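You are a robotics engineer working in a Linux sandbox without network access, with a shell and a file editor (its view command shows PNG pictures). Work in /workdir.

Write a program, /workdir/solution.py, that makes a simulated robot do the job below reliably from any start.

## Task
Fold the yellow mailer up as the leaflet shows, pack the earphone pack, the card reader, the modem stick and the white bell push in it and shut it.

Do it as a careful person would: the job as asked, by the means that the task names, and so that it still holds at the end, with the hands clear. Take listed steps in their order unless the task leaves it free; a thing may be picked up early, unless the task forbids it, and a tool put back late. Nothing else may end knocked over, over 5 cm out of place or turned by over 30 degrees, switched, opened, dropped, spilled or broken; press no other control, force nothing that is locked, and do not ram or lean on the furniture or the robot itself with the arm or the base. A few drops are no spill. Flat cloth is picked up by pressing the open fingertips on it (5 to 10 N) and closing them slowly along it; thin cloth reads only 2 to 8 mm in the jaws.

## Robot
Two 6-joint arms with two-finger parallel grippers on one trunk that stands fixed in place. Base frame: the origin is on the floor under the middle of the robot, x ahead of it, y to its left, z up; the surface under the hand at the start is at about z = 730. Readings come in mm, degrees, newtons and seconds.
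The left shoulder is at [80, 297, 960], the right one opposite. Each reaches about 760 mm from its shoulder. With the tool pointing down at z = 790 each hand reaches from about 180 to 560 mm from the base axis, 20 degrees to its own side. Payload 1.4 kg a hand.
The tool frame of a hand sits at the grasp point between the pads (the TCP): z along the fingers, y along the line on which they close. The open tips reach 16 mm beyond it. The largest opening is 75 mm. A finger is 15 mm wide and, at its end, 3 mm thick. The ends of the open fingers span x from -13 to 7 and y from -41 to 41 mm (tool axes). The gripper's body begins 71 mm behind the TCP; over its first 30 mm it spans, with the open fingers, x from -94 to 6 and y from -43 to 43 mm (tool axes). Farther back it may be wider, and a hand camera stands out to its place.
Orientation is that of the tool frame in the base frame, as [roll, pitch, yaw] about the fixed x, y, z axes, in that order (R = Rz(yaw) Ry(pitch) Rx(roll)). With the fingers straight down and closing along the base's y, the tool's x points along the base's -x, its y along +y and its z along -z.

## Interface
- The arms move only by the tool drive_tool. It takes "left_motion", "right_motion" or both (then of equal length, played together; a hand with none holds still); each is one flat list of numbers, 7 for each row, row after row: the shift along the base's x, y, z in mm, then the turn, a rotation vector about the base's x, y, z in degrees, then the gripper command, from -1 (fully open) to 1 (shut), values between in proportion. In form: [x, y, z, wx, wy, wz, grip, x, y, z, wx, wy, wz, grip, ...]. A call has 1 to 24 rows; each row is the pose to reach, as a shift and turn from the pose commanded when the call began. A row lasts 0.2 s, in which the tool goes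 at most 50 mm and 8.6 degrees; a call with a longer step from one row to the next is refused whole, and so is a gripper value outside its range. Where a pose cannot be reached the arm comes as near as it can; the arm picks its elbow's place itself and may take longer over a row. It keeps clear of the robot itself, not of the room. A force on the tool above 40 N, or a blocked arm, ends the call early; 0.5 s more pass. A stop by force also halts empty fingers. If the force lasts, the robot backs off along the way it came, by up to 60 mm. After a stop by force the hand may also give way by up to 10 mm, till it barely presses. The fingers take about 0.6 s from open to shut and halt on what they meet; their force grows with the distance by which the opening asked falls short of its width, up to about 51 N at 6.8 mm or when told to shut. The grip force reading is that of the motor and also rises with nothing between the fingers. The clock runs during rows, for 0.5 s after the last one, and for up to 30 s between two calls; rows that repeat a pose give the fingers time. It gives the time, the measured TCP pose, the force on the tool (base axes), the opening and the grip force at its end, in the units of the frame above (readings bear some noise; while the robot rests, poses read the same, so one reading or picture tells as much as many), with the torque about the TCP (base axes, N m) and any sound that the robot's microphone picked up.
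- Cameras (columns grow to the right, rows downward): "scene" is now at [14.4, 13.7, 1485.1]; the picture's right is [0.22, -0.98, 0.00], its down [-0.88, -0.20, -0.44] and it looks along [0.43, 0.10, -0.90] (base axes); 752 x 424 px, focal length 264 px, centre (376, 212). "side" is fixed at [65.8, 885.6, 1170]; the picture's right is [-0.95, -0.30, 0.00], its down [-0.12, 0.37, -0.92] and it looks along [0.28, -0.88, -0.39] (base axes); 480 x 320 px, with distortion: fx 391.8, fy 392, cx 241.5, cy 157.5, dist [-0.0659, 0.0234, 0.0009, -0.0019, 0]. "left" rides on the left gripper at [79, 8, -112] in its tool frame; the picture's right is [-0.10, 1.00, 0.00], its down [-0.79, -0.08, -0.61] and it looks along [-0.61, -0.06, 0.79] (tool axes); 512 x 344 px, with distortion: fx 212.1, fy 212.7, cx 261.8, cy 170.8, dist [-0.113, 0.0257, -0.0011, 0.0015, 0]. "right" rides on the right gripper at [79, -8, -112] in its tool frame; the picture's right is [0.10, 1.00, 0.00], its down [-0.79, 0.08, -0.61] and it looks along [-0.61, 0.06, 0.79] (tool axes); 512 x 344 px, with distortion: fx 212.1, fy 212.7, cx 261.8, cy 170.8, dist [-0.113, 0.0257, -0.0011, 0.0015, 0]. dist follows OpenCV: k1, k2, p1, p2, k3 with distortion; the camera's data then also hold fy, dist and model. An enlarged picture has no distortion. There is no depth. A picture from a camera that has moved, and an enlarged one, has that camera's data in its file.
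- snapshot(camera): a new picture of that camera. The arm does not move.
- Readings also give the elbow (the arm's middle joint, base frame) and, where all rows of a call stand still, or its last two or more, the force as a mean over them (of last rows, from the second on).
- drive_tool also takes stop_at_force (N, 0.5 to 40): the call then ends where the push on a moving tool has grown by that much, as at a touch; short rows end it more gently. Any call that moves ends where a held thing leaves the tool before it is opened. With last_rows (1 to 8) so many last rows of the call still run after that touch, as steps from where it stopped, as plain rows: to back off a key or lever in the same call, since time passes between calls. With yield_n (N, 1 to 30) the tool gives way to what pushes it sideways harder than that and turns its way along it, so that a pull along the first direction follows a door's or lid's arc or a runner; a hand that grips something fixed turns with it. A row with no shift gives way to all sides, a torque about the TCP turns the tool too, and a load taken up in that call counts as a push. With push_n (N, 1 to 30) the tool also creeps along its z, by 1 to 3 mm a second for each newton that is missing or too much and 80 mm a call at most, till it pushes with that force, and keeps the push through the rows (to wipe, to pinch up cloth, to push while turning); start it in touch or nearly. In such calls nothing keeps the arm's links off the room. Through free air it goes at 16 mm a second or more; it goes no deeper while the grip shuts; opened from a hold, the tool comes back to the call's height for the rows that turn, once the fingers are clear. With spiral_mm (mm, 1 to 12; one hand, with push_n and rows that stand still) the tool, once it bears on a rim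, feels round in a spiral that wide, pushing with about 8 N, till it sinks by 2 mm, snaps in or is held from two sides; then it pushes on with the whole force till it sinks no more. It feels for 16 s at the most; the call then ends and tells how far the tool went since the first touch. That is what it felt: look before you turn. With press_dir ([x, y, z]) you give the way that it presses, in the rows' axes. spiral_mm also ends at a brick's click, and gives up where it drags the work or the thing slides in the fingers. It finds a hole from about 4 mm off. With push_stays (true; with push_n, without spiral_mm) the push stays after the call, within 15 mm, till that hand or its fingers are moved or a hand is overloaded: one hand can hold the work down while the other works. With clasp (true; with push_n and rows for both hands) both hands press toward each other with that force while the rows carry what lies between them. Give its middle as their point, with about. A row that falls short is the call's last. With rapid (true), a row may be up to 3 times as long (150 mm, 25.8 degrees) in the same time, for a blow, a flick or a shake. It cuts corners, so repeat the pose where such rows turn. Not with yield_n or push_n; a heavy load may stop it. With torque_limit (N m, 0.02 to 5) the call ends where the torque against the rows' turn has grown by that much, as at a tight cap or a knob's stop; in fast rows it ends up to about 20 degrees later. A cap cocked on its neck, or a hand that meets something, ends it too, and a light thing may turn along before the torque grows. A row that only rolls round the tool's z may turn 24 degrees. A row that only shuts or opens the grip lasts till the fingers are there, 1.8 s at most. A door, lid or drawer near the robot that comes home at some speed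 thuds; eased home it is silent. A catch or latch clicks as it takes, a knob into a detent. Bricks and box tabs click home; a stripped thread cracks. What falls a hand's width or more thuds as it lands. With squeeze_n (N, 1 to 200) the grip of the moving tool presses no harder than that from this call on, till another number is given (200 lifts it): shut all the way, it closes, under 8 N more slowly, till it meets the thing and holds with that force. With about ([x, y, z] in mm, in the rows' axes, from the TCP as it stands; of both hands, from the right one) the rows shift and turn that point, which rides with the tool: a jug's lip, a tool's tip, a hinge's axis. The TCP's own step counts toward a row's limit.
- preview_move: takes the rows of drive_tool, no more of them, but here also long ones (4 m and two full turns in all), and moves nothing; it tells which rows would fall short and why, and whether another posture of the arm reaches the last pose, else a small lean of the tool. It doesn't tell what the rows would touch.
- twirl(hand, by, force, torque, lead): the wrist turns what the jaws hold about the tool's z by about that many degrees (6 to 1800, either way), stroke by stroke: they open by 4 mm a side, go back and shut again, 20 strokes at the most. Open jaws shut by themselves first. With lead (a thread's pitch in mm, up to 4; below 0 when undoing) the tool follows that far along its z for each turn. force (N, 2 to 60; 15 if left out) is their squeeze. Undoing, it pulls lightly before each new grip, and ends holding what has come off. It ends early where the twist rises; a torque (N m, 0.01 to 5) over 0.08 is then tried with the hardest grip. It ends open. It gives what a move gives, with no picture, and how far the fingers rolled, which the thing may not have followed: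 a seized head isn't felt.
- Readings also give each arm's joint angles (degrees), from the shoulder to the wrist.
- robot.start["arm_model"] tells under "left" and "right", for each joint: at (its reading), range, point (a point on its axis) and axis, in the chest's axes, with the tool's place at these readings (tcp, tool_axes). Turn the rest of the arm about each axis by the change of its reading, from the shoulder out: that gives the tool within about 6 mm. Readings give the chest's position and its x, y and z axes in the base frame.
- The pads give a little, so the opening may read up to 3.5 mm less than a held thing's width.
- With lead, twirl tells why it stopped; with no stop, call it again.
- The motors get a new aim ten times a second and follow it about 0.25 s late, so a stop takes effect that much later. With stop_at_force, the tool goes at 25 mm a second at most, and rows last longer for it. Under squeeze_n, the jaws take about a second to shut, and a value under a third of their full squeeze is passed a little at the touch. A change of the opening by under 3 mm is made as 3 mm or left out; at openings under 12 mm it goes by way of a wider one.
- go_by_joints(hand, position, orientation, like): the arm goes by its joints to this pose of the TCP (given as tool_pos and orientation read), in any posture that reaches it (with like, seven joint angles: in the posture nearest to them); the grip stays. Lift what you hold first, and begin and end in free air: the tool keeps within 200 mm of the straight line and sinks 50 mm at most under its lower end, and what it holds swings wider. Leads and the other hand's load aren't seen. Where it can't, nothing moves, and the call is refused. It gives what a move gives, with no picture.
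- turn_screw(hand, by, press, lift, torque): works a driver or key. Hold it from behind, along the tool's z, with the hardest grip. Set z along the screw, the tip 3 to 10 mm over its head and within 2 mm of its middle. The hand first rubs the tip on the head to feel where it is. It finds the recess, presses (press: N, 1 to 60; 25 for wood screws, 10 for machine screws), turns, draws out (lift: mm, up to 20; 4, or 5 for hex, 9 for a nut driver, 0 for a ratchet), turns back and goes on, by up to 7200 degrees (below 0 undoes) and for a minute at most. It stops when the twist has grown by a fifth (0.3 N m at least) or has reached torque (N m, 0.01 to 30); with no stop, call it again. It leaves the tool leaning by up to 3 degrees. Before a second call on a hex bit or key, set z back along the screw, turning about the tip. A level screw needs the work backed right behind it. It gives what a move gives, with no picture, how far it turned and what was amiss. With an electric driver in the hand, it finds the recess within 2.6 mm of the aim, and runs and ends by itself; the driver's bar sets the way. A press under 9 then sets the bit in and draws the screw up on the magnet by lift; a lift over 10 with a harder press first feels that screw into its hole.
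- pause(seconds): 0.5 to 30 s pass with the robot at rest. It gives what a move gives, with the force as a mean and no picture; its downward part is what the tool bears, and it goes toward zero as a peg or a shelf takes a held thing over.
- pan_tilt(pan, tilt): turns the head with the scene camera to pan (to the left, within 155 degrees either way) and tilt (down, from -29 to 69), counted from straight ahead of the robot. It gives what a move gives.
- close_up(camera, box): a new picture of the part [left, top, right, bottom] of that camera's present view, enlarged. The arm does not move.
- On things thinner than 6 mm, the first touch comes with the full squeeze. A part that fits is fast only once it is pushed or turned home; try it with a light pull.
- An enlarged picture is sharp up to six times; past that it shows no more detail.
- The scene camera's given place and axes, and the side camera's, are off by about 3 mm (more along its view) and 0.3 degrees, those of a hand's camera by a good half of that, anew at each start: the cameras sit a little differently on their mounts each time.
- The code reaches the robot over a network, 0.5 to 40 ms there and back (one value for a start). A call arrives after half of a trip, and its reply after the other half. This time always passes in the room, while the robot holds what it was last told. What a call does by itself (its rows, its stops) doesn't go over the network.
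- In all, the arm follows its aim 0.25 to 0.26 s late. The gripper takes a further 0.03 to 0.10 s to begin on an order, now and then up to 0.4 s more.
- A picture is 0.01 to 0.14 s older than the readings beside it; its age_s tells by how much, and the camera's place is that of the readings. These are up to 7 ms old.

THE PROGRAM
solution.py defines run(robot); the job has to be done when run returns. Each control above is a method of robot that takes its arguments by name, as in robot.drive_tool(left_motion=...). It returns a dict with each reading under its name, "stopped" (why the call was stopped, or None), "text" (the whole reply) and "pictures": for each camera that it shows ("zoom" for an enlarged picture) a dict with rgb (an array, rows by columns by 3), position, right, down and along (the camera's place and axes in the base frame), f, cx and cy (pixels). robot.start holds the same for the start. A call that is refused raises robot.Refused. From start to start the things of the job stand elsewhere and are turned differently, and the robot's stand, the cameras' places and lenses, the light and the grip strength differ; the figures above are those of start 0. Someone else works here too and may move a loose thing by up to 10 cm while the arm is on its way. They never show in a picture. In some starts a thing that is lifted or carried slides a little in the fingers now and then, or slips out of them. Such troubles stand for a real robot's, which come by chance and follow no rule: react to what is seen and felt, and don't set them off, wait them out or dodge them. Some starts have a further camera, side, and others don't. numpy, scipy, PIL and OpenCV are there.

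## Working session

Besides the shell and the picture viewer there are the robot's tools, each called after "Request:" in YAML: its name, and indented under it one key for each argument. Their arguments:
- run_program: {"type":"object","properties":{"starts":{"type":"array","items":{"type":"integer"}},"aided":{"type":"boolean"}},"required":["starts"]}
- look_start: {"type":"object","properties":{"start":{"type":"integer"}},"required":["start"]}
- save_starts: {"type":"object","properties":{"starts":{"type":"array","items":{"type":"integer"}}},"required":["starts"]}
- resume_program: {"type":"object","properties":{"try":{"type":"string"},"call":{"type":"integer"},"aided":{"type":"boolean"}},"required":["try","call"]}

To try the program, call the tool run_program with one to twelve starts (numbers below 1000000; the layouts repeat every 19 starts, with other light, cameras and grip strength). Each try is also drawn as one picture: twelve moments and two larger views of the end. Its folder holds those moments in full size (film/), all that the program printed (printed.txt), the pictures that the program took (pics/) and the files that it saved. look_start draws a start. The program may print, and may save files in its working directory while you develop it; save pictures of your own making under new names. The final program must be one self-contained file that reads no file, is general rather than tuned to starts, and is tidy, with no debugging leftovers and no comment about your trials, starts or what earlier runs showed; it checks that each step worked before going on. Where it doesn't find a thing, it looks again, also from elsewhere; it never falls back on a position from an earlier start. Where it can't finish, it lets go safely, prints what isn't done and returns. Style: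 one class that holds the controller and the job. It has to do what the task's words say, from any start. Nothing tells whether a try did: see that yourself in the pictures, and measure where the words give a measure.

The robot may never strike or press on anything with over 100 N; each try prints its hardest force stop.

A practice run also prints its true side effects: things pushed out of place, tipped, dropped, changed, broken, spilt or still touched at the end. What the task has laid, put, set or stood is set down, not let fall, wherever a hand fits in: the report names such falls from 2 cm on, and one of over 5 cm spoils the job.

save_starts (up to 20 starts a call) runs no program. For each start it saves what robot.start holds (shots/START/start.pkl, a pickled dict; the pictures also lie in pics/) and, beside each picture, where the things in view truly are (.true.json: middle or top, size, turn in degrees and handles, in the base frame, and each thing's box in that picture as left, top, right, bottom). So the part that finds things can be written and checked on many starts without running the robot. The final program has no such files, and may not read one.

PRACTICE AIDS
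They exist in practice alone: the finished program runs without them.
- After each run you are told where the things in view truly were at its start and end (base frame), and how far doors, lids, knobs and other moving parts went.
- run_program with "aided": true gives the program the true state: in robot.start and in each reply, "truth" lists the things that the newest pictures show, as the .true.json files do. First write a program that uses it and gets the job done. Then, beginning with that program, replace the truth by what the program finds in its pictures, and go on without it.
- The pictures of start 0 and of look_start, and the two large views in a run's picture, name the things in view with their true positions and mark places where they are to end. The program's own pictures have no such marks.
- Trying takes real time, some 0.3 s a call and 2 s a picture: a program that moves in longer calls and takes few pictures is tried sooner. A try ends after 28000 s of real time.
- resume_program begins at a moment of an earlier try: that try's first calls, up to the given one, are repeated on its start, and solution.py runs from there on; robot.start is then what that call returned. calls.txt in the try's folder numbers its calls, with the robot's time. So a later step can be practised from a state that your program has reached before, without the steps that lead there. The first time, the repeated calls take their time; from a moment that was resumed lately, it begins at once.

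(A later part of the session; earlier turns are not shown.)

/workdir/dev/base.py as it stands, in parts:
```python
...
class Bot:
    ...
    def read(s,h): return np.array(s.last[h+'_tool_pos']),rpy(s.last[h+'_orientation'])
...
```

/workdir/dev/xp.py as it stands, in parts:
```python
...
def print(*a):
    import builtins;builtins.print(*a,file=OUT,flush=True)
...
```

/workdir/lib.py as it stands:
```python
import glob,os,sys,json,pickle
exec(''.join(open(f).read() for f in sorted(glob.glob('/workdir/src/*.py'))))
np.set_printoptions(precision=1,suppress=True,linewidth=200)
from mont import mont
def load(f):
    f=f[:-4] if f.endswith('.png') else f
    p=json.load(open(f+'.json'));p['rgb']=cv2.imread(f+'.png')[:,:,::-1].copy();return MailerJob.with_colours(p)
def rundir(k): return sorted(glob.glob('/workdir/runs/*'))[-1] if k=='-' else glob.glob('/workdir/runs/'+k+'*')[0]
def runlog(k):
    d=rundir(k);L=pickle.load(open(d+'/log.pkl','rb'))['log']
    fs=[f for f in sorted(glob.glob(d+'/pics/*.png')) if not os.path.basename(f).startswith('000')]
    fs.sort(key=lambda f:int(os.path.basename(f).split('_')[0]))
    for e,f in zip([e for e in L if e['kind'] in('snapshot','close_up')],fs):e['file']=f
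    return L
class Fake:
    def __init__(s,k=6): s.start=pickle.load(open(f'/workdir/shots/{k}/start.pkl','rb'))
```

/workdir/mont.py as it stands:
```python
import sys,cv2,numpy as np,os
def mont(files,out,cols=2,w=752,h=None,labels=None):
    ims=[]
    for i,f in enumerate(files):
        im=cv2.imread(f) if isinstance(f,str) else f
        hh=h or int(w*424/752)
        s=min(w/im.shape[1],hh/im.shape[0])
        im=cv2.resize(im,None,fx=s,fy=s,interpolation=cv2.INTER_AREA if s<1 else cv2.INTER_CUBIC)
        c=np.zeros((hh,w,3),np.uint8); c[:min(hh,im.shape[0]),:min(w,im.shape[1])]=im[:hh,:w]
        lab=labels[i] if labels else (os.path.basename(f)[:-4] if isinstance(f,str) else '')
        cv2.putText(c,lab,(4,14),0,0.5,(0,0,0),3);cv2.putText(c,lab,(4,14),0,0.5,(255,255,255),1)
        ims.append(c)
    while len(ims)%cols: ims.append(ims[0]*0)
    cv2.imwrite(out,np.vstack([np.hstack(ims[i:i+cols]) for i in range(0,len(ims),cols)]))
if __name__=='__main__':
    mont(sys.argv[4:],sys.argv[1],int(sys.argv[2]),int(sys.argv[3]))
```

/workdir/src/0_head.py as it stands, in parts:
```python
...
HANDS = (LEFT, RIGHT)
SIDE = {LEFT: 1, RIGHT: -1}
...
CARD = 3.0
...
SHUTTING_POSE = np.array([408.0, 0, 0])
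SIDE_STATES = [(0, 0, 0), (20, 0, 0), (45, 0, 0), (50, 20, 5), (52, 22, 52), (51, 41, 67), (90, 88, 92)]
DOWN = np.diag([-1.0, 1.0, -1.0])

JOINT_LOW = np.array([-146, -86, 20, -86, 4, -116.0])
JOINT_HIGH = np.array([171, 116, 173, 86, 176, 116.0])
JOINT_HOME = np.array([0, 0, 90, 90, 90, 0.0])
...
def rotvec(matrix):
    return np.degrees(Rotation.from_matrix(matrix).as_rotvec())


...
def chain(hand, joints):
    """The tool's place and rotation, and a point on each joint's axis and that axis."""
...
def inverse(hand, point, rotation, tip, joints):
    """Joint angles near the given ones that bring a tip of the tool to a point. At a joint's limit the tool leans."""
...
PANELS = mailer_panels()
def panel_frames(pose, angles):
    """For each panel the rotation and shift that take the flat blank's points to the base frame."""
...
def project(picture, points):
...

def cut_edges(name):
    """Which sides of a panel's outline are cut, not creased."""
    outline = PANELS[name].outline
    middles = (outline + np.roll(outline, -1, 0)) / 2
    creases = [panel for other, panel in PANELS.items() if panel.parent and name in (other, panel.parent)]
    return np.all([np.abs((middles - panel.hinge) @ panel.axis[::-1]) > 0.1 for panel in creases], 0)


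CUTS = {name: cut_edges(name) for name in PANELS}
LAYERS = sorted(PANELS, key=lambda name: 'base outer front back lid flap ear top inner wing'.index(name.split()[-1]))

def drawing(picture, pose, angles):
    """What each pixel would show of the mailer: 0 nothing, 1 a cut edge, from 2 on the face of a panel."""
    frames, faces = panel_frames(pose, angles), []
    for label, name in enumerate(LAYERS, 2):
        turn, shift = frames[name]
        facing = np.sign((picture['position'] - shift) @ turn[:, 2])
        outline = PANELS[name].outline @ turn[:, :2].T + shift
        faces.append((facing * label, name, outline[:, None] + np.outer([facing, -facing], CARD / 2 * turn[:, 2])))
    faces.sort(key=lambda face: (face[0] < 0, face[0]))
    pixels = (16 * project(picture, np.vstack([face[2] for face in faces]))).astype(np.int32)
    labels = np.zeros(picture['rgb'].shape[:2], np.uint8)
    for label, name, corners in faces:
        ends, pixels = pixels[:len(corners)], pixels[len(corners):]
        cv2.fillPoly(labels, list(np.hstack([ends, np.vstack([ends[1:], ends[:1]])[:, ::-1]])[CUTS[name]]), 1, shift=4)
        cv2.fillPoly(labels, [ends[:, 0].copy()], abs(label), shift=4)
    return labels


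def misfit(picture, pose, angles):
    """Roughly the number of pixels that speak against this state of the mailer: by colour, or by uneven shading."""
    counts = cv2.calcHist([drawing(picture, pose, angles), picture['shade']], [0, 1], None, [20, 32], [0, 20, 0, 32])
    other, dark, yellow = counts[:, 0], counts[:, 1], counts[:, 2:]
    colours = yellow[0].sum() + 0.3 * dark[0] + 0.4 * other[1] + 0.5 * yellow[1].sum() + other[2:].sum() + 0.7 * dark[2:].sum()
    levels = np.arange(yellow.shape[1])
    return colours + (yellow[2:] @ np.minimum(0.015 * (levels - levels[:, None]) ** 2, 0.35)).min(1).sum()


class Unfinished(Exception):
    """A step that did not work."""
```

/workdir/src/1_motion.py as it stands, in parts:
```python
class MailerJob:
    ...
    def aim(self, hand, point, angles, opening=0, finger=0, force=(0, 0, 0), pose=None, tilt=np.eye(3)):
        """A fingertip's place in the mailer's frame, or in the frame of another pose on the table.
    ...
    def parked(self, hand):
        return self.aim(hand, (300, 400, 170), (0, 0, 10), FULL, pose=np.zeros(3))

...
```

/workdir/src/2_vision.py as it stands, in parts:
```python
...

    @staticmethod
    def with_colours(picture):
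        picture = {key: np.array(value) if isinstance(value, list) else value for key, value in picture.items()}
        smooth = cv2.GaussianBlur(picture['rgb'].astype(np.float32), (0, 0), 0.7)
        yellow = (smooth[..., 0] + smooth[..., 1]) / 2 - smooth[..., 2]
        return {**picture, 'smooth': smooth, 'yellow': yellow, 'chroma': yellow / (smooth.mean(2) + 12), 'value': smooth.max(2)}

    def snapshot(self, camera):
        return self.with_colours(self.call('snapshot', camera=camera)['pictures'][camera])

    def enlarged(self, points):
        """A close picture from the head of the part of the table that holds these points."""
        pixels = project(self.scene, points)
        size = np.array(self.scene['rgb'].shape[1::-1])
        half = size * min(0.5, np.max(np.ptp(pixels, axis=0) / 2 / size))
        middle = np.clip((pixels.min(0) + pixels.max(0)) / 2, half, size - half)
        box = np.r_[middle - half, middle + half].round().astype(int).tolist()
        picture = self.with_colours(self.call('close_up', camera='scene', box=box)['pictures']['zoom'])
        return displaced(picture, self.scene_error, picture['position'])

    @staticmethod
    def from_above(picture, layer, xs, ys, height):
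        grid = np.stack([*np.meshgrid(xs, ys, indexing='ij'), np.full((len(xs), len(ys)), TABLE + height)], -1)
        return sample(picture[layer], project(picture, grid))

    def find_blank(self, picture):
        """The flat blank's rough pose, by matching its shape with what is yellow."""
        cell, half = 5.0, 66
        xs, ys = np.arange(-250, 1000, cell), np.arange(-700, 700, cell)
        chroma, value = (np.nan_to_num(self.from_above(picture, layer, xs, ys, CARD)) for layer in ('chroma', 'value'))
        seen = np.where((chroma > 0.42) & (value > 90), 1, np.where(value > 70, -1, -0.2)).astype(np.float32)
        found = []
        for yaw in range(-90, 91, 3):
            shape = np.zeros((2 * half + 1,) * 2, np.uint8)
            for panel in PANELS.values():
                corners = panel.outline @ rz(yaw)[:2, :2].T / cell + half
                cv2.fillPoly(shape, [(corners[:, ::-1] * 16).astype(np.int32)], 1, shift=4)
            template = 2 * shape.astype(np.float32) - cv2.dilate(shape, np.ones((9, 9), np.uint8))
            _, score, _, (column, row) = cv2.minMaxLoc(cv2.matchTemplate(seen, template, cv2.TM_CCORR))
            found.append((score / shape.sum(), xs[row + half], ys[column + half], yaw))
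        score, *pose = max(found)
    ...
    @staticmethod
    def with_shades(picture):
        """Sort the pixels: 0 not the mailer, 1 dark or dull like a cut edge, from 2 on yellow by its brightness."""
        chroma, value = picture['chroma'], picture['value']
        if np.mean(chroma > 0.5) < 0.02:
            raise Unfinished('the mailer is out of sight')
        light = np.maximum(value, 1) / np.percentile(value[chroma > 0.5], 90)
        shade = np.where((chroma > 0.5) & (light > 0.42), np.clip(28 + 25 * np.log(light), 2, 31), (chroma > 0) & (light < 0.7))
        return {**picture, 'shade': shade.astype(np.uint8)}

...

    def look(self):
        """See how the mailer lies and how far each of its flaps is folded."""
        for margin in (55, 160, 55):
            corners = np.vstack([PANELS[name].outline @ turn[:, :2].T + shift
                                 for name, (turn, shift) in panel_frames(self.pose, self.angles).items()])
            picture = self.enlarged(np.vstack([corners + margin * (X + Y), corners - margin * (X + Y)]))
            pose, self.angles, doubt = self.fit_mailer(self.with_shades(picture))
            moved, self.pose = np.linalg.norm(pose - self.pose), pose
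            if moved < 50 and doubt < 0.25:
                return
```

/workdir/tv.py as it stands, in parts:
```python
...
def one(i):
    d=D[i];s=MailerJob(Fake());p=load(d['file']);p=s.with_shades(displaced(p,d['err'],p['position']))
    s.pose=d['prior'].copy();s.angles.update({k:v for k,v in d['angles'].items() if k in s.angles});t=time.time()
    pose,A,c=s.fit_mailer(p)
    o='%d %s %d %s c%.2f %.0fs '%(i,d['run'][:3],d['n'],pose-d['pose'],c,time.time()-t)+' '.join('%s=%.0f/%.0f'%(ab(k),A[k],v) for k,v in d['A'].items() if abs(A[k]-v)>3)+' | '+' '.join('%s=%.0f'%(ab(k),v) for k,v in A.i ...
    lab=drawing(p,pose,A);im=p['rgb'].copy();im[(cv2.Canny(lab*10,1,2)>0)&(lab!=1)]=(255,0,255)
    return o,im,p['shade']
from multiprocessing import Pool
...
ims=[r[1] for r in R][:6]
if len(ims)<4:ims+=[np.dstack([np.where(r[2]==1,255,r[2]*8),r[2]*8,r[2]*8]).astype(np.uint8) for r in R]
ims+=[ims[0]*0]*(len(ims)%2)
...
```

View /workdir/v/a.png

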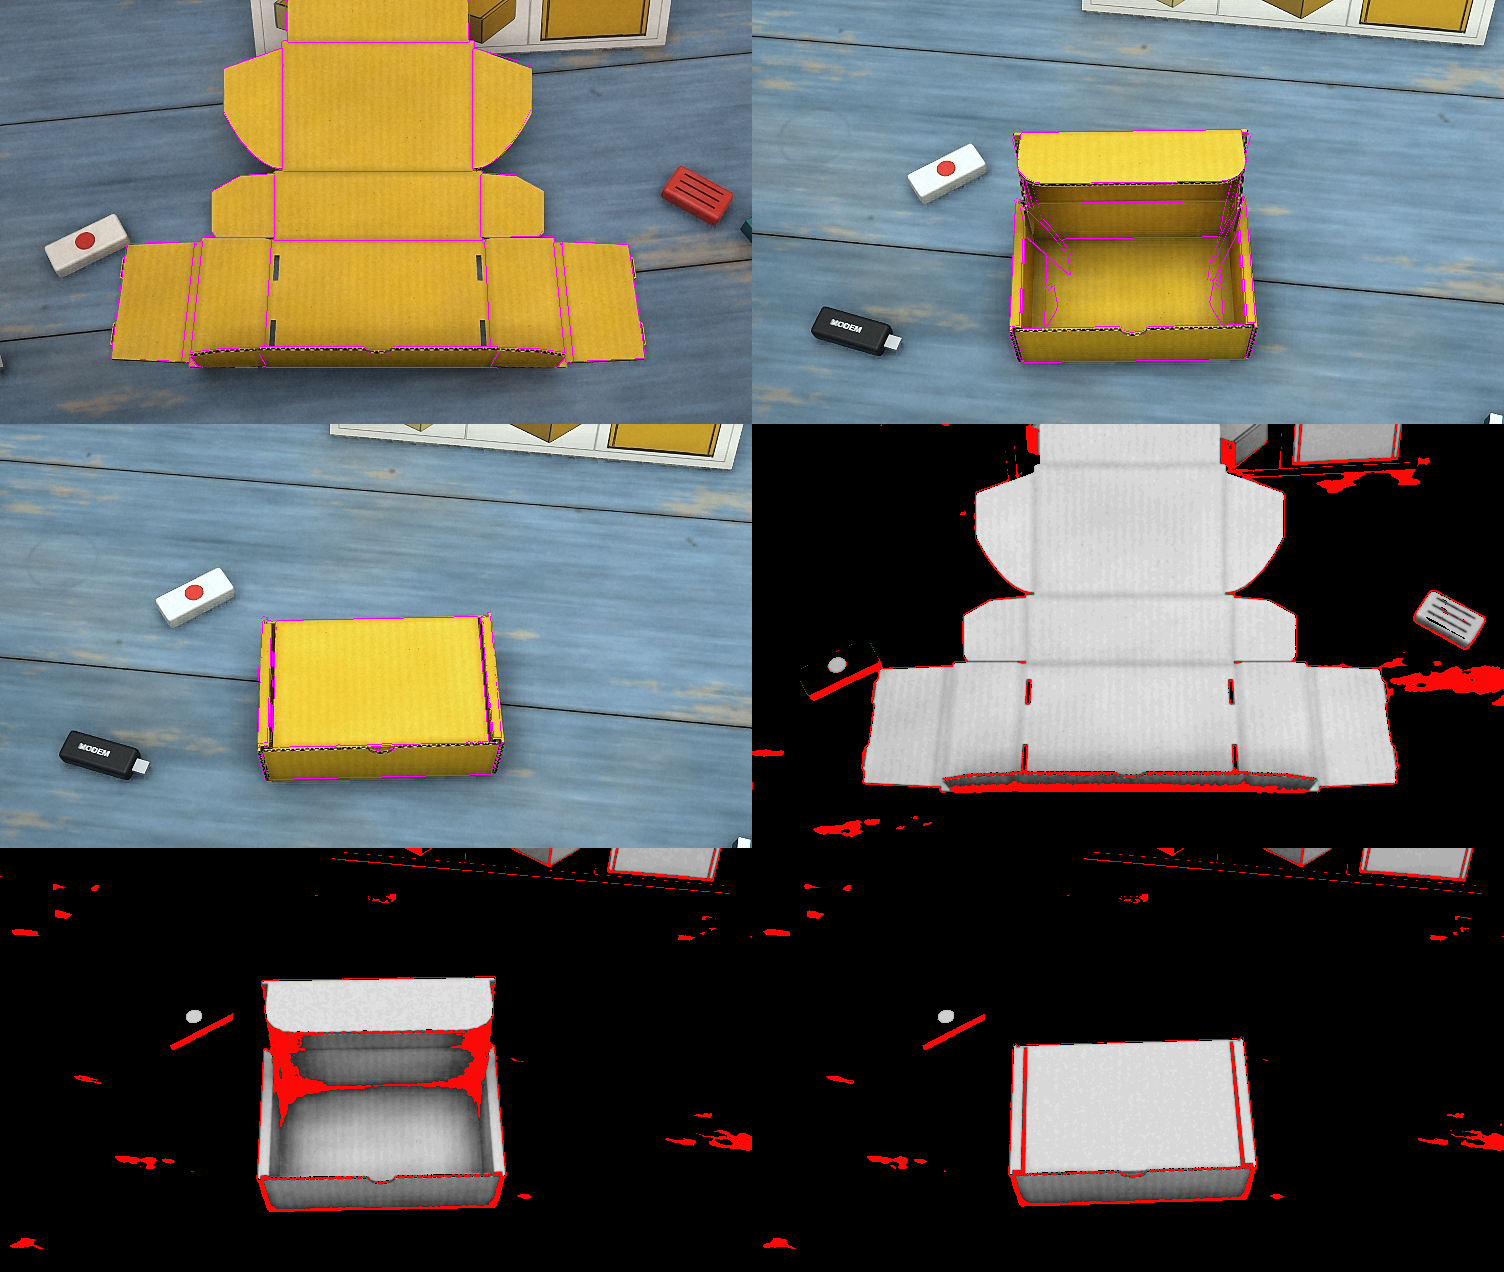

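```bash
cd /workdir && python3 - <<'E'
p='/workdir/src/0_head.py';s=open(p).read()
a=s.index("def drawing(");b=s.index("class Unfinished")
s=s[:a]+'''def drawing(picture, pose, angles):
    """What each pixel would show of the mailer. Panels seen from inside go first, in the order of their layers."""
    frames, faces = panel_frames(pose, angles), []
    for layer, name in enumerate(LAYERS):
        turn, shift = frames[name]
        facing = np.sign((picture['position'] - shift) @ turn[:, 2])
        outline = PANELS[name].outline @ turn[:, :2].T + shift
        faces.append((-facing, facing * layer, name, outline[:, None] + np.outer([facing, -facing], CARD / 2 * turn[:, 2])))
    faces.sort()
    pixels = (16 * project(picture, np.vstack([face[-1] for face in faces]))).astype(np.int32)
    kinds = np.full(picture['rgb'].shape[:2], BARE, np.uint8)
    for *_, name, corners in faces:
        ends, pixels = pixels[:len(corners)], pixels[len(corners):]
        cv2.fillPoly(kinds, [ends[:, 0].copy()], FACE, shift=4)
        cv2.polylines(kinds, [ends[:, 0].copy()], True, STEP, shift=4)
        cv2.fillPoly(kinds, list(np.hstack([ends, np.vstack([ends[1:], ends[:1]])[:, ::-1]])[CUTS[name] & shown(ends)]), CUT, shift=4)
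    return kinds


def shown(ends):
    along, across = np.vstack([ends[1:, 0], ends[:1, 0]]) - ends[:, 0], ends[:, 1] - ends[:, 0]
    area = np.sum(ends[:, 0, 0] * along[:, 1].astype(float) - ends[:, 0, 1] * along[:, 0].astype(float))
    return (across[:, 0] * along[:, 1] - across[:, 1] * along[:, 0]) * np.sign(area) > 0


def misfit(picture, pose, angles):
    """Roughly the number of pixels that speak against this state of the mailer."""
    return np.sum(MISMATCH * cv2.calcHist([drawing(picture, pose, angles), picture['kinds']], [0, 1], None, [4, 4], [0, 4, 0, 4]))


'''+s[b:]
s=s.replace("DOWN = np.diag","""# What a pixel shows: no mailer, a face, a cut edge or a step in shading; and the cost of drawing one where another is seen.
BARE, FACE, CUT, STEP = range(4)
MISMATCH = np.array([[0, 1, 0.5, 1], [1, 0, 0.8, 0.6], [0.8, 0.5, 0, 0.3], [1, 0.1, 0.4, 0]])
DOWN = np.diag""")
open(p,'w').write(s)
p='/workdir/src/2_vision.py';s=open(p).read()
a=s.index("    @staticmethod\n    def with_shades");b=s.index("    def look(")
s=s[:a]+'''    @staticmethod
    def with_kinds(picture):
        """Sort the pixels by what they show of the mailer."""
        red, green, _ = np.moveaxis(picture['smooth'], 2, 0)
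        face = (picture['chroma'] > 0.5) & (green > 0.55 * red)
        around = cv2.morphologyEx(picture['yellow'] * face, cv2.MORPH_CLOSE, np.ones((9, 9)))
        sunk = picture['value'] < 0.8 * cv2.morphologyEx(picture['value'], cv2.MORPH_CLOSE, np.ones((9, 9)))
        cut = (around > 20) & (picture['yellow'] < 0.62 * around) | sunk & ~face & (cv2.dilate(around, np.ones((7, 7))) > 20)
        step = cv2.morphologyEx(np.log(picture['value'] + 20), cv2.MORPH_GRADIENT, np.ones((3, 3))) > 0.13
        return {**picture, 'kinds': np.select([cut, face & step, face], [CUT, STEP, FACE], BARE).astype(np.uint8)}

    def fit_mailer(self, picture):
        """The pose and the fold angles that explain the picture best. What is hidden stays as expected."""
        expected = {**dict(zip(('x', 'y', 'yaw'), self.pose)), **self.angles}

        def cost(state):
            surprise = sum(np.log1p(((state[name] - angle) / 6) ** 2) for name, angle in self.angles.items())
            return misfit(picture, (state['x'], state['y'], state['yaw']), state) + 15 * surprise

        def jump(state, changes):
            return min([state] + [state | change for change in changes], key=cost)

        def descend(state, ways, steps):
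            least = cost(state)
            for step, way, sign in itertools.product(steps, ways, (1, -1)):
                while True:
                    tried = state | {name: state[name] + sign * step * part for name, part in way.items()}
                    if (value := cost(tried)) >= least:
                        break
                    state, least = tried, value
            return state

        def loose(state):
            folded = [hand for hand in HANDS if state[f'{hand} outer'] > 30]
            sprung = [f'{hand} {part}' for hand in folded for part in ('outer', 'inner') if state[f'{hand} outer'] < 80]
            ears = [f'{hand} {wall} ear' for hand in HANDS for wall in ('front', 'back') if hand not in folded]
            return ['lid', 'flap', 'left wing', 'right wing'] if not sprung + ears else ['back', 'front', 'lid', *sprung, *ears]

        state, shifts = expected, [{'x': 1}, {'y': 1}, {'yaw': 0.5}]
        for steps in ((24, 12, 6, 3), (4, 2), (2, 1, 0.5)):
            state = descend(state, shifts, steps)
            for hand in HANDS:
                if expected[f'{hand} top']:
                    state = jump(state, [{f'{hand} outer': a, f'{hand} top': b, f'{hand} inner': c} for a, b, c in SIDE_STATES])
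            for name in loose(state):
                state = jump(state, [{name: angle} for angle in range(0, 106, 3) if not name.endswith(('outer', 'inner'))])
            if 'flap' in loose(state):
                state = jump(state, [{'lid': lid, 'flap': flap} for lid in range(0, 91, 6) for flap in range(0, 91, 10)])
                trades = [{'lid': 1, 'flap': 2}, {'lid': 1, 'flap': -2}, {'x': 1, 'lid': 0.5}]
            else:
                trades = [{'back': 1, 'lid': -1.4}, {'x': 1, 'front': -1, 'back': 0.3}]
            state = descend(state, shifts + [{name: 1} for name in loose(state)] + trades, steps[-3:])
        doubt = cost(state) / (np.sum(picture['kinds'] != BARE) + 1)
        return np.array([state.pop(name) for name in ('x', 'y', 'yaw')]), state, doubt

'''+s[b:]
s=s.replace("with_shades","with_kinds")
open(p,'w').write(s)
p='/workdir/tv.py';s=open(p).read()
s=s.replace("with_shades","with_kinds").replace("p['shade']","p['kinds']").replace("im[(cv2.Canny(lab*10,1,2)>0)&(lab!=1)]=(255,0,255)","im[lab==3]=(255,0,255);im[lab==2]=im[lab==2]//2+np.uint8([0,100,127])")
s=s.replace("np.dstack([np.where(r[2]==1,255,r[2]*8),r[2]*8,r[2]*8]).astype(np.uint8)","np.uint8([[0,0,0],[150,150,150],[255,0,0],[0,255,0]])[r[2]]")
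s=s.replace("t=time.time()\n","t=time.time()\n    for h in HANDS:\n        if max(d['A'].get(h+' '+k,0) for k in('top','outer','inner'))>15 and s.angles[h+' top']<15:s.angles.update({h+' outer':51,h+' top':40,h+' inner':60})\n        elif s.angles[h+' top']<15:s.angles.update({h+' outer':0,h+' top':0,h+' inner':0})\n")
s=s.replace("if abs(A[k]-v)>3)","if abs(A[k]-v)>3 and not(k[-3:]in('top','ner') and v>78))")
open(p,'w').write(s)
E
OMP_NUM_THREADS=1 python3 tv.py : ; OMP_NUM_THREADS=1 python3 tv.py 5,34,57 >/dev/null
```

```text
0 049 221 [ 1.7 -2.4 -0.1] c0.09 2s rwi=29/0 lwi=28/-0 lfea=93/90 | fr=71 ba=59 li=38
1 050 246 [ 3.9 -1.9 -0.4] c0.05 2s  | fr=89 ba=89 fl=25
2 050 270 [ 4.4 -2.4  0.1] c0.05 2s rwi=-3/1 | fr=89 ba=90 fl=18
3 051 248 [ 3.9 -1.9 -0.4] c0.05 2s  | fr=89 ba=89 fl=24
4 051 274 [ 3.9 -1.9  0.1] c0.05 2s rwi=-2/1 | fr=89 ba=90 fl=14
5 051 300 [ 3.9 -1.9  0.1] c0.05 2s  | fr=90 ba=89 li=-4 fl=29
6 052 246 [ 3.4 -1.9 -0.6] c0.05 2s  | fr=89 ba=89 fl=40
7 052 271 [ 4.4 -1.9  0.4] c0.05 2s  | fr=89 ba=90 fl=38
8 052 296 [ 3.9 -1.4  0.1] c0.06 2s  | fr=90 ba=89 fl=40
9 052 326 [ 3.9 -1.4  0.1] c0.06 2s lwi=96/92 li=4/0 | rin=96
10 053 245 [ 4.4 -1.4 -0.1] c0.04 2s  | fr=89 ba=89
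11 053 269 [ 4.4 -1.9  0.1] c0.05 2s  | fr=89 ba=89 fl=7
12 053 287 [ 2.4 -1.4  0.4] c0.06 2s  | fr=90 ba=89 fl=31
13 053 325 [ 3.4 -2.4  0.4] c0.11 2s fl=48/40 | rwi=96 rto=83 rin=96
14 054 330 [ 1.9 -1.9  0.4] c0.12 2s fl=39/-45 li=57/54 | fr=90 ba=89
15 055 328 [ 1.9 -1.4 -0.4] c0.08 2s  | ba=91
16 056 279 [ 4.  -2.  -0.2] c0.04 2s  | fr=90 ba=89
17 057 336 [ 1.4 -1.9 -0.1] c0.07 2s  | ba=90 li=93 fl=84
18 058 32 [-4.4 -1.7 -0.1] c0.02 1s  | fr=-8
19 058 44 [-5.  -0.5  0.5] c0.03 1s  | 
20 058 56 [-4. -2.  1.] c0.03 1s fr=4/0 | 
21 058 68 [-5.  0.  0.] c0.03 1s  | 
22 058 96 [-2.5 -1.5  0.2] c0.07 1s rbea=-10/0 fr=17/21 | li=7
23 058 32 [ 4.5 -2.1  0.6] c0.23 1s lfea=-55/-0 | fr=94 rfea=4
24 058 44 [ 3.  -3.   0.2] c0.06 1s  | 
25 058 56 [ 3.5 -1.5 -0.2] c0.06 1s lfea=-4/0 fr=-4/-0 | lbea=-4
26 058 68 [ 3.  -3.5  0.8] c0.06 1s rbea=-4/0 | 
27 059 32 [-4.4 -1.1 -0.1] c0.02 1s lfea=-4/-0 | fr=-6
28 059 46 [-4.1 -1.1  0.9] c0.03 1s  | 
29 059 80 [-4.5  0.   0. ] c0.06 1s rbea=-4/0 | fr=56 ba=25 li=4
30 059 99 [-4.4 -0.1 -0.1] c0.07 1s lbea=-6/1 | fr=80 ba=28
31 059 117 [-4.4 -0.6 -0.1] c0.10 1s  | fr=81 ba=74 li=9 lbea=4
32 059 134 [-4.4 -0.6 -0.1] c0.10 1s  | fr=81 ba=75 li=8
33 059 168 [-3.4 -0.6 -0.1] c0.07 1s  | fr=72 ba=62 li=8
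34 059 202 [-5.4 -0.6 -0.1] c0.07 1s  | fr=72 ba=59 li=9
35 059 269 [-5.2  0.3  0.1] c0.08 1s lin=46/53 | fr=71 ba=69 lou=54
36 059 32 [-2.4 -1.   0.3] c0.05 1s rfea=-5/-0 | 
37 059 70 [-2.  -1.  -0.2] c0.03 1s lbea=-4/1 rbea=-3/1 | fr=55 ba=26
38 059 89 [-1.9 -0.5 -0.2] c0.04 1s lbea=-6/1 rbea=-4/1 | fr=81 ba=27
39 059 107 [-1.4 -0.5  0.1] c0.04 1s  | fr=80 ba=74 li=10
40 059 124 [-0.9 -1.   0.3] c0.04 1s  | fr=80 ba=75 li=9 rbea=4
41 059 158 [-1.4 -2.   0.3] c0.04 1s  | fr=72 ba=62 li=11 rbea=7
42 059 199 [-1.9  0.   0.3] c0.05 1s  | fr=72 ba=76 li=10 rbea=16
43 059 219 [-1.9 -0.5  0.3] c0.04 1s  | fr=72 ba=59 li=11
44 059 286 [-2.2 -1.   0.3] c0.06 1s li=19/14 lin=46/50 | fr=78 ba=68 lou=54
45 059 32 [ 4.8 -2.3  0.6] c0.24 1s rbea=-6/0 | fr=92 lfea=-48 lbea=-4
46 059 46 [ 3.2 -2.3  0.6] c0.05 1s  | 
47 061 297 [-0.8 -1.7 -0.4] c0.05 1s lin=72/67 lfea=93/89 rfea=96/90 | fr=90 ba=89 li=7
48 063 300 [-0.3 -1.7 -0.4] c0.05 1s lin=70/67 lfea=93/89 rfea=96/90 | fr=90 ba=90 li=5
49 063 310 [-1.5 -1.  -0.5] c0.05 1s  | fr=90 ba=88 li=8
50 063 348 [-1.5 -0.7 -0.4] c0.04 2s  | fr=90 ba=90 li=6
51 063 359 [-1.  -1.   0.2] c0.09 2s  | fr=90 ba=89 li=8
52 063 383 [-1.4 -1.   0.3] c0.09 2s  | fr=90 ba=90 li=6
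53 063 407 [-1.4 -1.  -0.4] c0.09 2s  | fr=90 ba=89 li=6
54 063 424 [-1.9 -0.5 -0.2] c0.20 2s  | fr=90 ba=89 li=124 fl=68
55 063 440 [-2.4 -1.   0.3] c0.37 2s fl=68/2 | fr=90 ba=89 li=70
56 063 456 [-2.4 -0.5 -0.2] c0.36 2s fl=66/2 rwi=105/96 | fr=90 ba=91 li=39
57 064 431 [-0.9 -1.   0.1] c0.11 2s  | fr=90 ba=89 li=10 fl=66
58 064 456 [-2.9 -1.  -0.2] c0.16 2s  | fr=90 ba=89 li=96 fl=90
```

View /workdir/v/a.png

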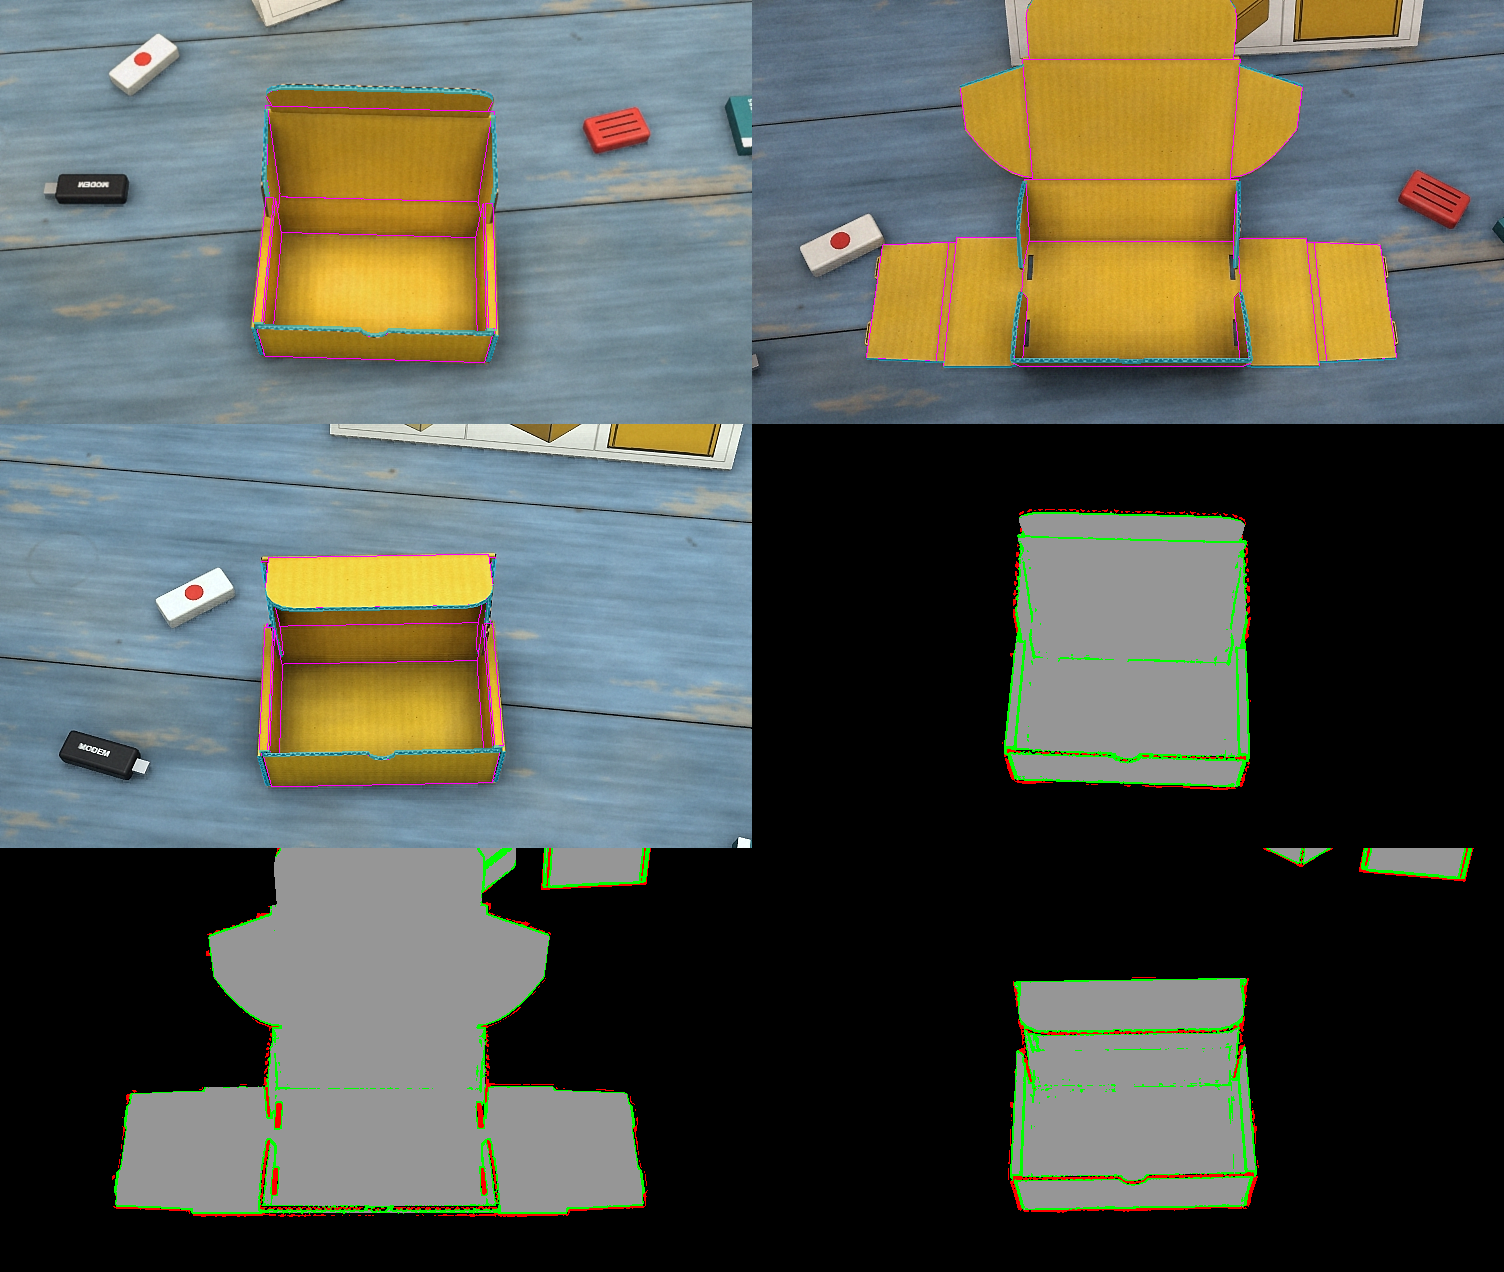

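```bash
cd /workdir && python3 - <<'E'
p='/workdir/src/2_vision.py';s=open(p).read()
a=s.index("        around = cv2.morph");b=s.index("    def fit_mailer")
s=s[:a]+'''        step = cv2.morphologyEx(np.log(picture['value'] + 20), cv2.MORPH_GRADIENT, np.ones((3, 3))) > 0.13
        dull = (picture['chroma'] > -0.03) | (picture['value'] < 45)
        near = cv2.dilate(face.astype(np.uint8), np.ones((9, 9))) > 0
        kinds = np.select([face & step, face, dull & near], [STEP, FACE, CUT], BARE).astype(np.uint8)
        cv2.fillPoly(kinds, [project(picture, OWN_BODY).astype(np.int32)], HIDDEN)
        return {**picture, 'kinds': kinds}

'''+s[b:]
s=s.replace("(picture['chroma'] > 0.5) & (green","(picture['chroma'] > 0.6) & (green")
s=s.replace("np.sum(picture['kinds'] != BARE)","np.sum(picture['kinds'] == FACE)")
s=s.replace("""[{f'{hand} outer': a, f'{hand} top': b, f'{hand} inner': c} for a, b, c in SIDE_STATES])""","""side_states(hand))""")
s=s.replace("if (value := cost(tried)) >= least:","if tried['lid'] > 93 or (value := cost(tried)) >= least:")
open(p,'w').write(s)
p='/workdir/src/0_head.py';s=open(p).read()
s=s.replace("SIDE_STATES = [(0, 0, 0), (20, 0, 0), (45, 0, 0), (50, 20, 5), (52, 22, 52), (51, 41, 67), (90, 88, 92)]\n","OWN_BODY = np.array([[168, 400, 875], [168, -400, 875], [60, -400, 875], [60, 400, 875.0]])\n")
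s=s.replace("BARE, FACE, CUT, STEP = range(4)","BARE, FACE, CUT, STEP, HIDDEN = range(5)")
s=s.replace('''def cut_edges(name):''','''def side_states(hand):
    """How a side may be at rest: from flat, over sprung back by more or less, to latched."""
    states = [dict(zip((f'{hand} outer', f'{hand} top', f'{hand} inner'), angles)) for angles in
              ((0, 0, 0), (18, 0, 0), (40, 0, 0), (50, 20, 5), (52, 22, 52), (51, 41, 67), (90, 88, 92))]
    return states[:-1] + [states[-1] | dict.fromkeys(('front', 'back', f'{hand} front ear', f'{hand} back ear'), 90)]


def cut_edges(name):''')
s=s.replace("[CUTS[name] & shown(ends)]","[CUTS[name]]")
a=s.index("def shown(");b=s.index("def misfit");s=s[:a]+s[b:]
s=s.replace("""        cv2.fillPoly(kinds, [ends[:, 0].copy()], FACE, shift=4)
        cv2.polylines(kinds, [ends[:, 0].copy()], True, STEP, shift=4)
        cv2.fillPoly(kinds, list(np.hstack([ends, np.vstack([ends[1:], ends[:1]])[:, ::-1]])[CUTS[name]]), CUT, shift=4)
""","""        cv2.fillPoly(kinds, list(np.hstack([ends, np.vstack([ends[1:], ends[:1]])[:, ::-1]])[CUTS[name]]), CUT, shift=4)
        cv2.fillPoly(kinds, [ends[:, 0].copy()], FACE, shift=4)
        cv2.polylines(kinds, [ends[:, 0].copy()], True, STEP, shift=4)
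""")
open(p,'w').write(s)
E
sed -i 's/\[0,255,0\]\])\[r/[0,255,0],[0,0,255]])[r/' tv.py; OMP_NUM_THREADS=1 python3 tv.py 0,9,12,13,14,15,17,22,23,29,33,34,35,41,42,43,44,45,47,50,53,54,55,56,57,58; OMP_NUM_THREADS=1 python3 tv.py 14,54,55 >/dev/null
```

```text
0 049 221 [ 2.2 -2.4 -0.1] c0.05 1s  | fr=90 ba=90
9 052 326 [ 3.4 -1.4  0.4] c0.06 1s  | rin=96
12 053 287 [ 2.4 -1.4  0.1] c0.06 1s lwi=102/99 | fr=90 ba=90 fl=37
13 053 325 [ 3.4 -2.4  0.4] c0.11 1s fl=45/40 | rwi=96 rto=83 rin=96
14 054 330 [ 2.9 -1.9  0.4] c0.12 1s fl=78/-45 li=105/54 | fr=90 ba=90
15 055 328 [ 2.9 -0.9 -0.6] c0.09 1s  | ba=91
17 057 336 [ 1.4 -2.9 -0.1] c0.08 1s rwi=80/96 | ba=90 li=93 fl=83
22 058 96 [-2.  -3.5  1. ] c0.08 1s lfea=5/0 rbea=-12/0 | li=8
23 058 32 [ 4.  -1.6  0.6] c0.03 1s  | fr=-6
29 059 80 [-4.  0.  0.] c0.07 1s  | fr=54 ba=24 li=5
33 059 168 [-3.4 -0.6 -0.1] c0.08 1s  | fr=72 ba=62 li=8
34 059 202 [-4.4 -0.6 -0.1] c0.08 1s  | fr=71 ba=59 li=11
35 059 269 [-4.2 -0.2  0.1] c0.08 1s lin=49/53 | fr=82 ba=70 lou=53
41 059 158 [-0.4 -1.5  0.1] c0.04 1s  | fr=71 ba=66 li=7
42 059 199 [-0.4 -0.5  0.3] c0.04 1s  | fr=71 ba=78 li=7 rbea=18
43 059 219 [-0.9 -0.5  0.3] c0.04 1s  | fr=72 ba=60 li=11
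44 059 286 [-1.7 -1.5  0.6] c0.06 1s li=24/14 | fr=78 ba=64 lou=52
45 059 32 [ 3.8 -2.3  0.6] c0.03 1s  | 
47 061 297 [-0.8 -1.7 -0.4] c0.05 1s lfea=93/89 rfea=96/90 | fr=90 ba=89 li=6
50 063 348 [-1.5 -0.2 -0.4] c0.04 1s  | fr=90 ba=90 li=6
53 063 407 [-1.4 -1.  -0.2] c0.10 1s  | fr=90 ba=89 li=6
54 063 424 [-2.4 -0.5 -0.4] c0.23 1s rwi=84/96 | fr=90 ba=90 li=42 fl=10
55 063 440 [-1.9 -1.   0.3] c0.47 1s fl=10/2 | fr=90 ba=90 li=54
56 063 456 [-1.9 -0.5  0.3] c0.46 1s fl=10/2 | fr=90 ba=90 li=54
57 064 431 [-1.4 -1.  -0.2] c0.14 1s rwi=100/96 | fr=90 ba=90 li=8 fl=65
58 064 456 [-2.9 -0.5  0.1] c0.18 1s lwi=81/97 | fr=90 ba=90 li=93 fl=90
```

View /workdir/v/a.png

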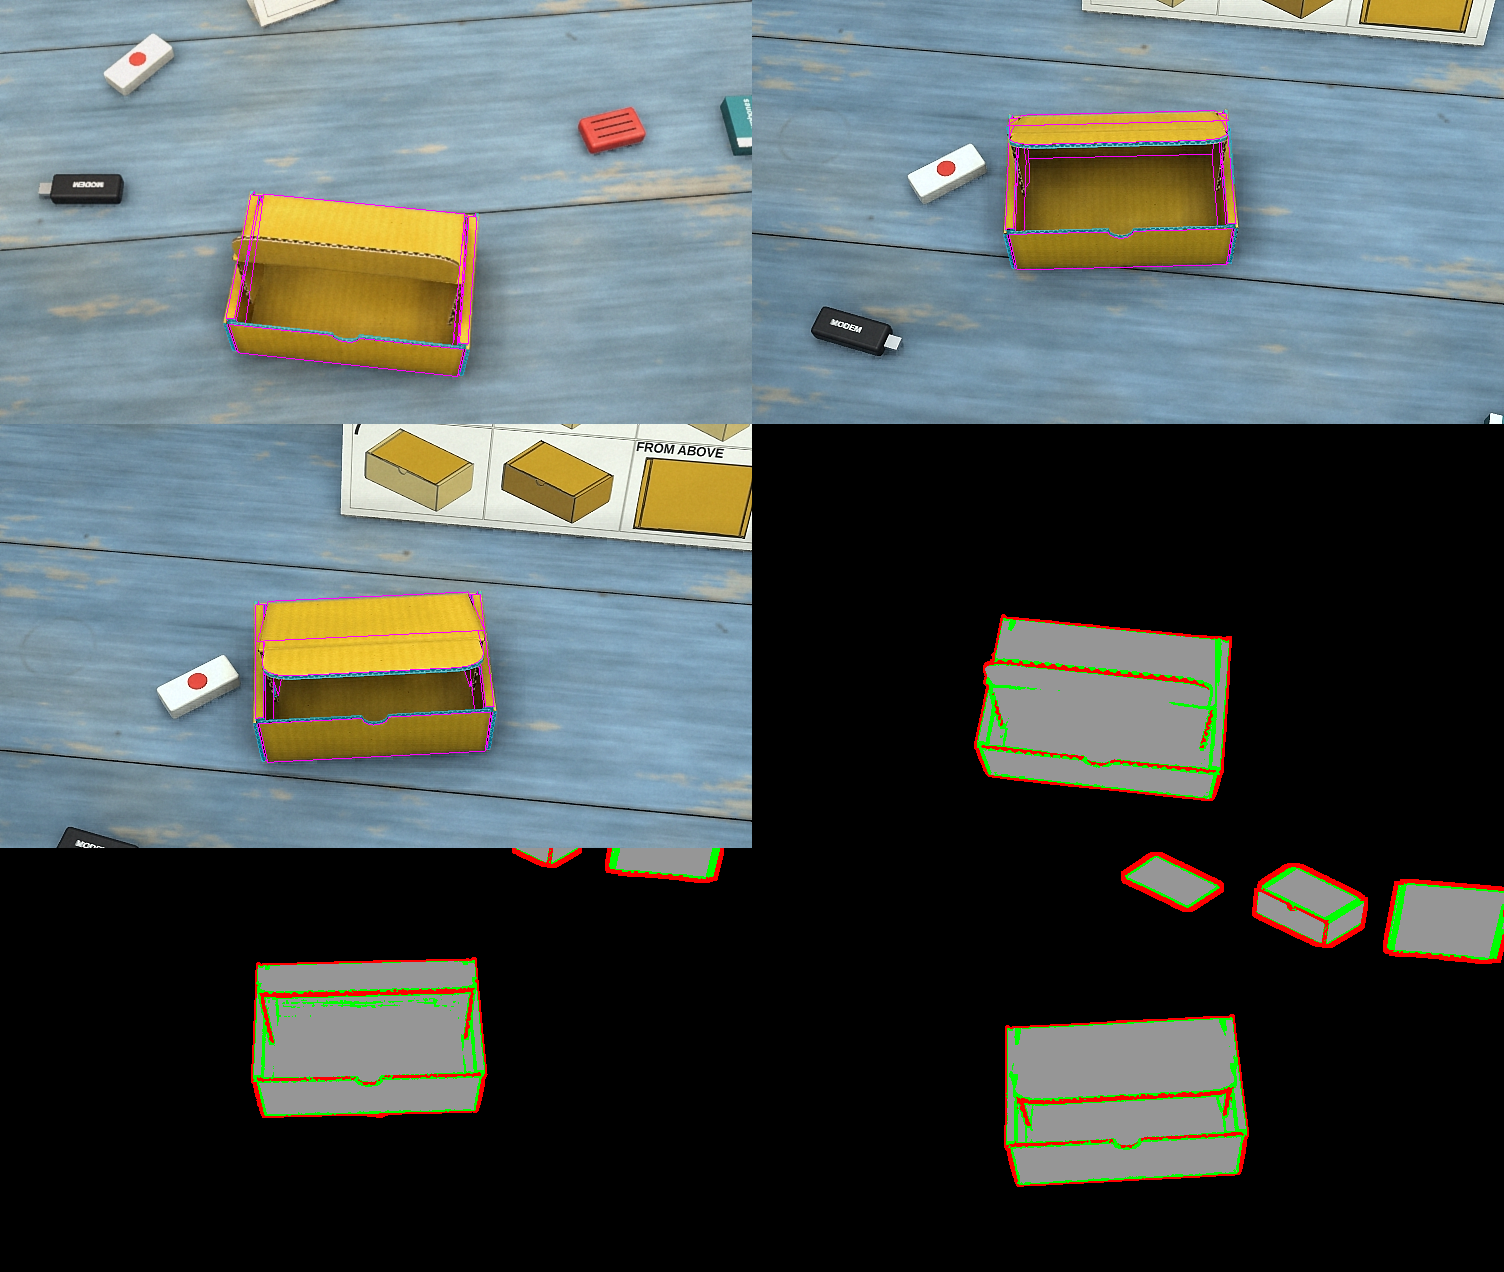

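```bash
cd /workdir
head -22 clr.py | cut -c1-220; cat > /tmp/g.py <<'E'
exec(open('lib.py').read())
s=MailerJob(Fake())
def reach(hand,aim):
    tip=np.array([-1,0,16.])
    j=inverse(hand,aim.point,aim.rotation,tip,J[hand]);at,turn,*_=chain(hand,j)
    return np.linalg.norm(at+turn@tip-aim.point)+np.linalg.norm(rotvec(turn@aim.rotation.T))<1 and min((j-JOINT_LOW).min(),(JOINT_HIGH-j).min())>1,j
J={h:inverse(h,s.parked(h).point,s.parked(h).rotation,np.array([-1,0,16.]),JOINT_HOME) for h in HANDS};print(J)
for k in range(19):
    T=json.load(open(glob.glob(f'shots/{k}/pics/*scene*.true.json')[0]));T=T if isinstance(T,list) else T.get('things',T)
    o=str(k)
    for t in T:
        if t['name'][0] in 'ecmw' :
            x,y,_=t['centre'];best=None
            for c,a,b,d in sorted((abs(b-15)/10+abs(a)/4+abs(d)/5,a,b,d) for a in(0,-14,14) for b in(15,0,30,-15,45,-30) for d in(0,18,-18)):
                for h in HANDS:
                    for f in(0,180):
                        yaw=(SIDE[h]*t['yaw']+d+f+200)%360-200
                        if yaw>120:continue
                        if reach(h,s.aim(h,(x,y*SIDE[h],5),(yaw,a,b),pose=np.zeros(3)))[0]:best=best or (h[0],round(yaw),a,b,d)
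                if best:break
            o+=' %s(%d,%d,%d)%s'%(t['name'][0],x,y,t['yaw']%180,'' if best and best[2:]==(0,15,0) and -130<best[1]<60 else best)
    print(o.replace(', ',','))
E
python3 /tmp/g.py
```

```text
from lib import *
from scipy.spatial import cKDTree
def grid(xs,ys,hs): return np.array([[x,y,16-h] for x in xs for y in ys for h in hs],float)
ls=np.linspace
def parts(o):
    tip=[];root=[]
    for s in(1,-1):
        for h in range(0,63,6):
            (tip if h<=42 else root).append(grid(ls(-7-.75*h,5,2+h//12),[s*o/2,s*(o/2+3+.37*h)],[h]))
        root.append(grid(ls(-90,6,9),s*ls(o/2,o/2+28,3),[68,84]));root.append(grid([-70],s*ls(o/2,o/2+28,3),[62]));root.append(grid(ls(-90,6,9),s*ls(o/2-40,o/2,3),[76]))
    body=[grid(ls(-94,6,9),ls(-43,43,8),[87,102])]+[np.array([[-44+29*cos(a),29*sin(a),16-h] for a in range(0,360,40)]) for h in range(110,220,15)]
    return dict(tip=np.vstack(tip),root=np.vstack(root),body=np.vstack(body),cam=np.vstack([grid([64,94],[-22,0,22],[113,143]),grid(ls(-10,60,6),[0],[135])]))
SPH=np.array([[cos(a)*cos(b),sin(a)*cos(b),sin(b)] for a in range(0,360,45) for b in(-60,-20,20,60)])
def free_ik(hand, place, rotation, joints):
    """Joint angles near the given ones that bring the tool to this pose."""
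    for _ in range(40):
        at, turn, points, axes = chain(hand, joints)
        miss = np.r_[place - at, 200 * np.radians(rotvec(rotation @ turn.T))]
        if np.abs(miss).max() < 0.05:
            break
        jacobian = np.vstack([np.cross(axes, at - points).T, 200 * axes.T])
        step = np.degrees(np.linalg.solve(jacobian.T @ jacobian + 25 * np.eye(6), jacobian.T @ miss))
{'left': array([-21.7,  -1.3, 119.8,  52.3,  86.3, -21.4]), 'right': array([-21.7,  -1.3, 119.8,  52.3,  86.3, -21.4])}
0 e(523,-226,101)('r',79,0,15,0) c(410,-378,65)('r',115,0,15,0) m(354,401,86) w(247,320,32)
1 e(345,-421,10) c(473,-358,61) m(595,179,110)('l',-70,0,30,0) w(476,193,52)
2 e(358,-360,102)('r',78,0,15,0) c(565,-293,69)('r',111,0,15,0) m(506,327,56) w(399,404,138)
3 e(355,-269,170) c(558,-220,94) m(464,338,138) w(566,408,146)
4 e(264,-315,75)('r',105,0,15,0) c(438,-457,48) m(370,271,75) w(521,169,97)('l',97,0,15,0)
5 e(518,-387,145) c(185,-451,27) m(391,305,60)('l',60,0,15,0) w(287,239,114)
6 e(549,-370,3) c(543,-234,106)('r',74,0,15,0) m(475,277,90)('l',90,0,15,0) w(624,239,139)('l',-41,0,30,0)
7 e(321,-312,106)('r',74,0,15,0) c(200,-342,85)('r',95,0,15,0) m(410,236,118) w(465,358,92)('l',92,0,15,0)
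8 e(411,-306,38) c(295,-327,54) m(587,292,151) w(393,301,152)
9 e(381,-282,149) c(554,-252,88) m(501,260,161) w(260,365,4)
10 e(257,-233,135) c(569,-214,140) m(561,332,136) w(293,274,153)
11 e(459,-227,88) c(497,-76,13) m(529,350,179) w(459,457,80)('l',80,0,15,0)
12 e(655,-254,82)('r',-82,-14,15,0) c(517,-279,57) m(415,426,60)('l',60,0,15,0) w(542,350,95)('l',95,0,15,0)
13 e(639,-379,113)('r',67,0,45,0) c(541,-305,97) m(498,336,15) w(698,233,11)('l',11,0,45,0)
14 e(453,-464,14) c(362,-412,17) m(512,214,164) w(391,333,89)
15 e(651,-327,88)('r',-88,-14,15,0) c(579,-275,69) m(676,110,34)('l',34,14,45,0) w(494,168,43)
16 e(562,-298,156) c(449,-277,76)('r',104,0,15,0) m(435,344,24) w(458,445,154)
17 e(434,-368,27) c(516,-239,56) m(305,356,114) w(408,220,103)
18 e(531,-455,56) c(540,-300,71) m(444,311,130) w(278,375,167)
```

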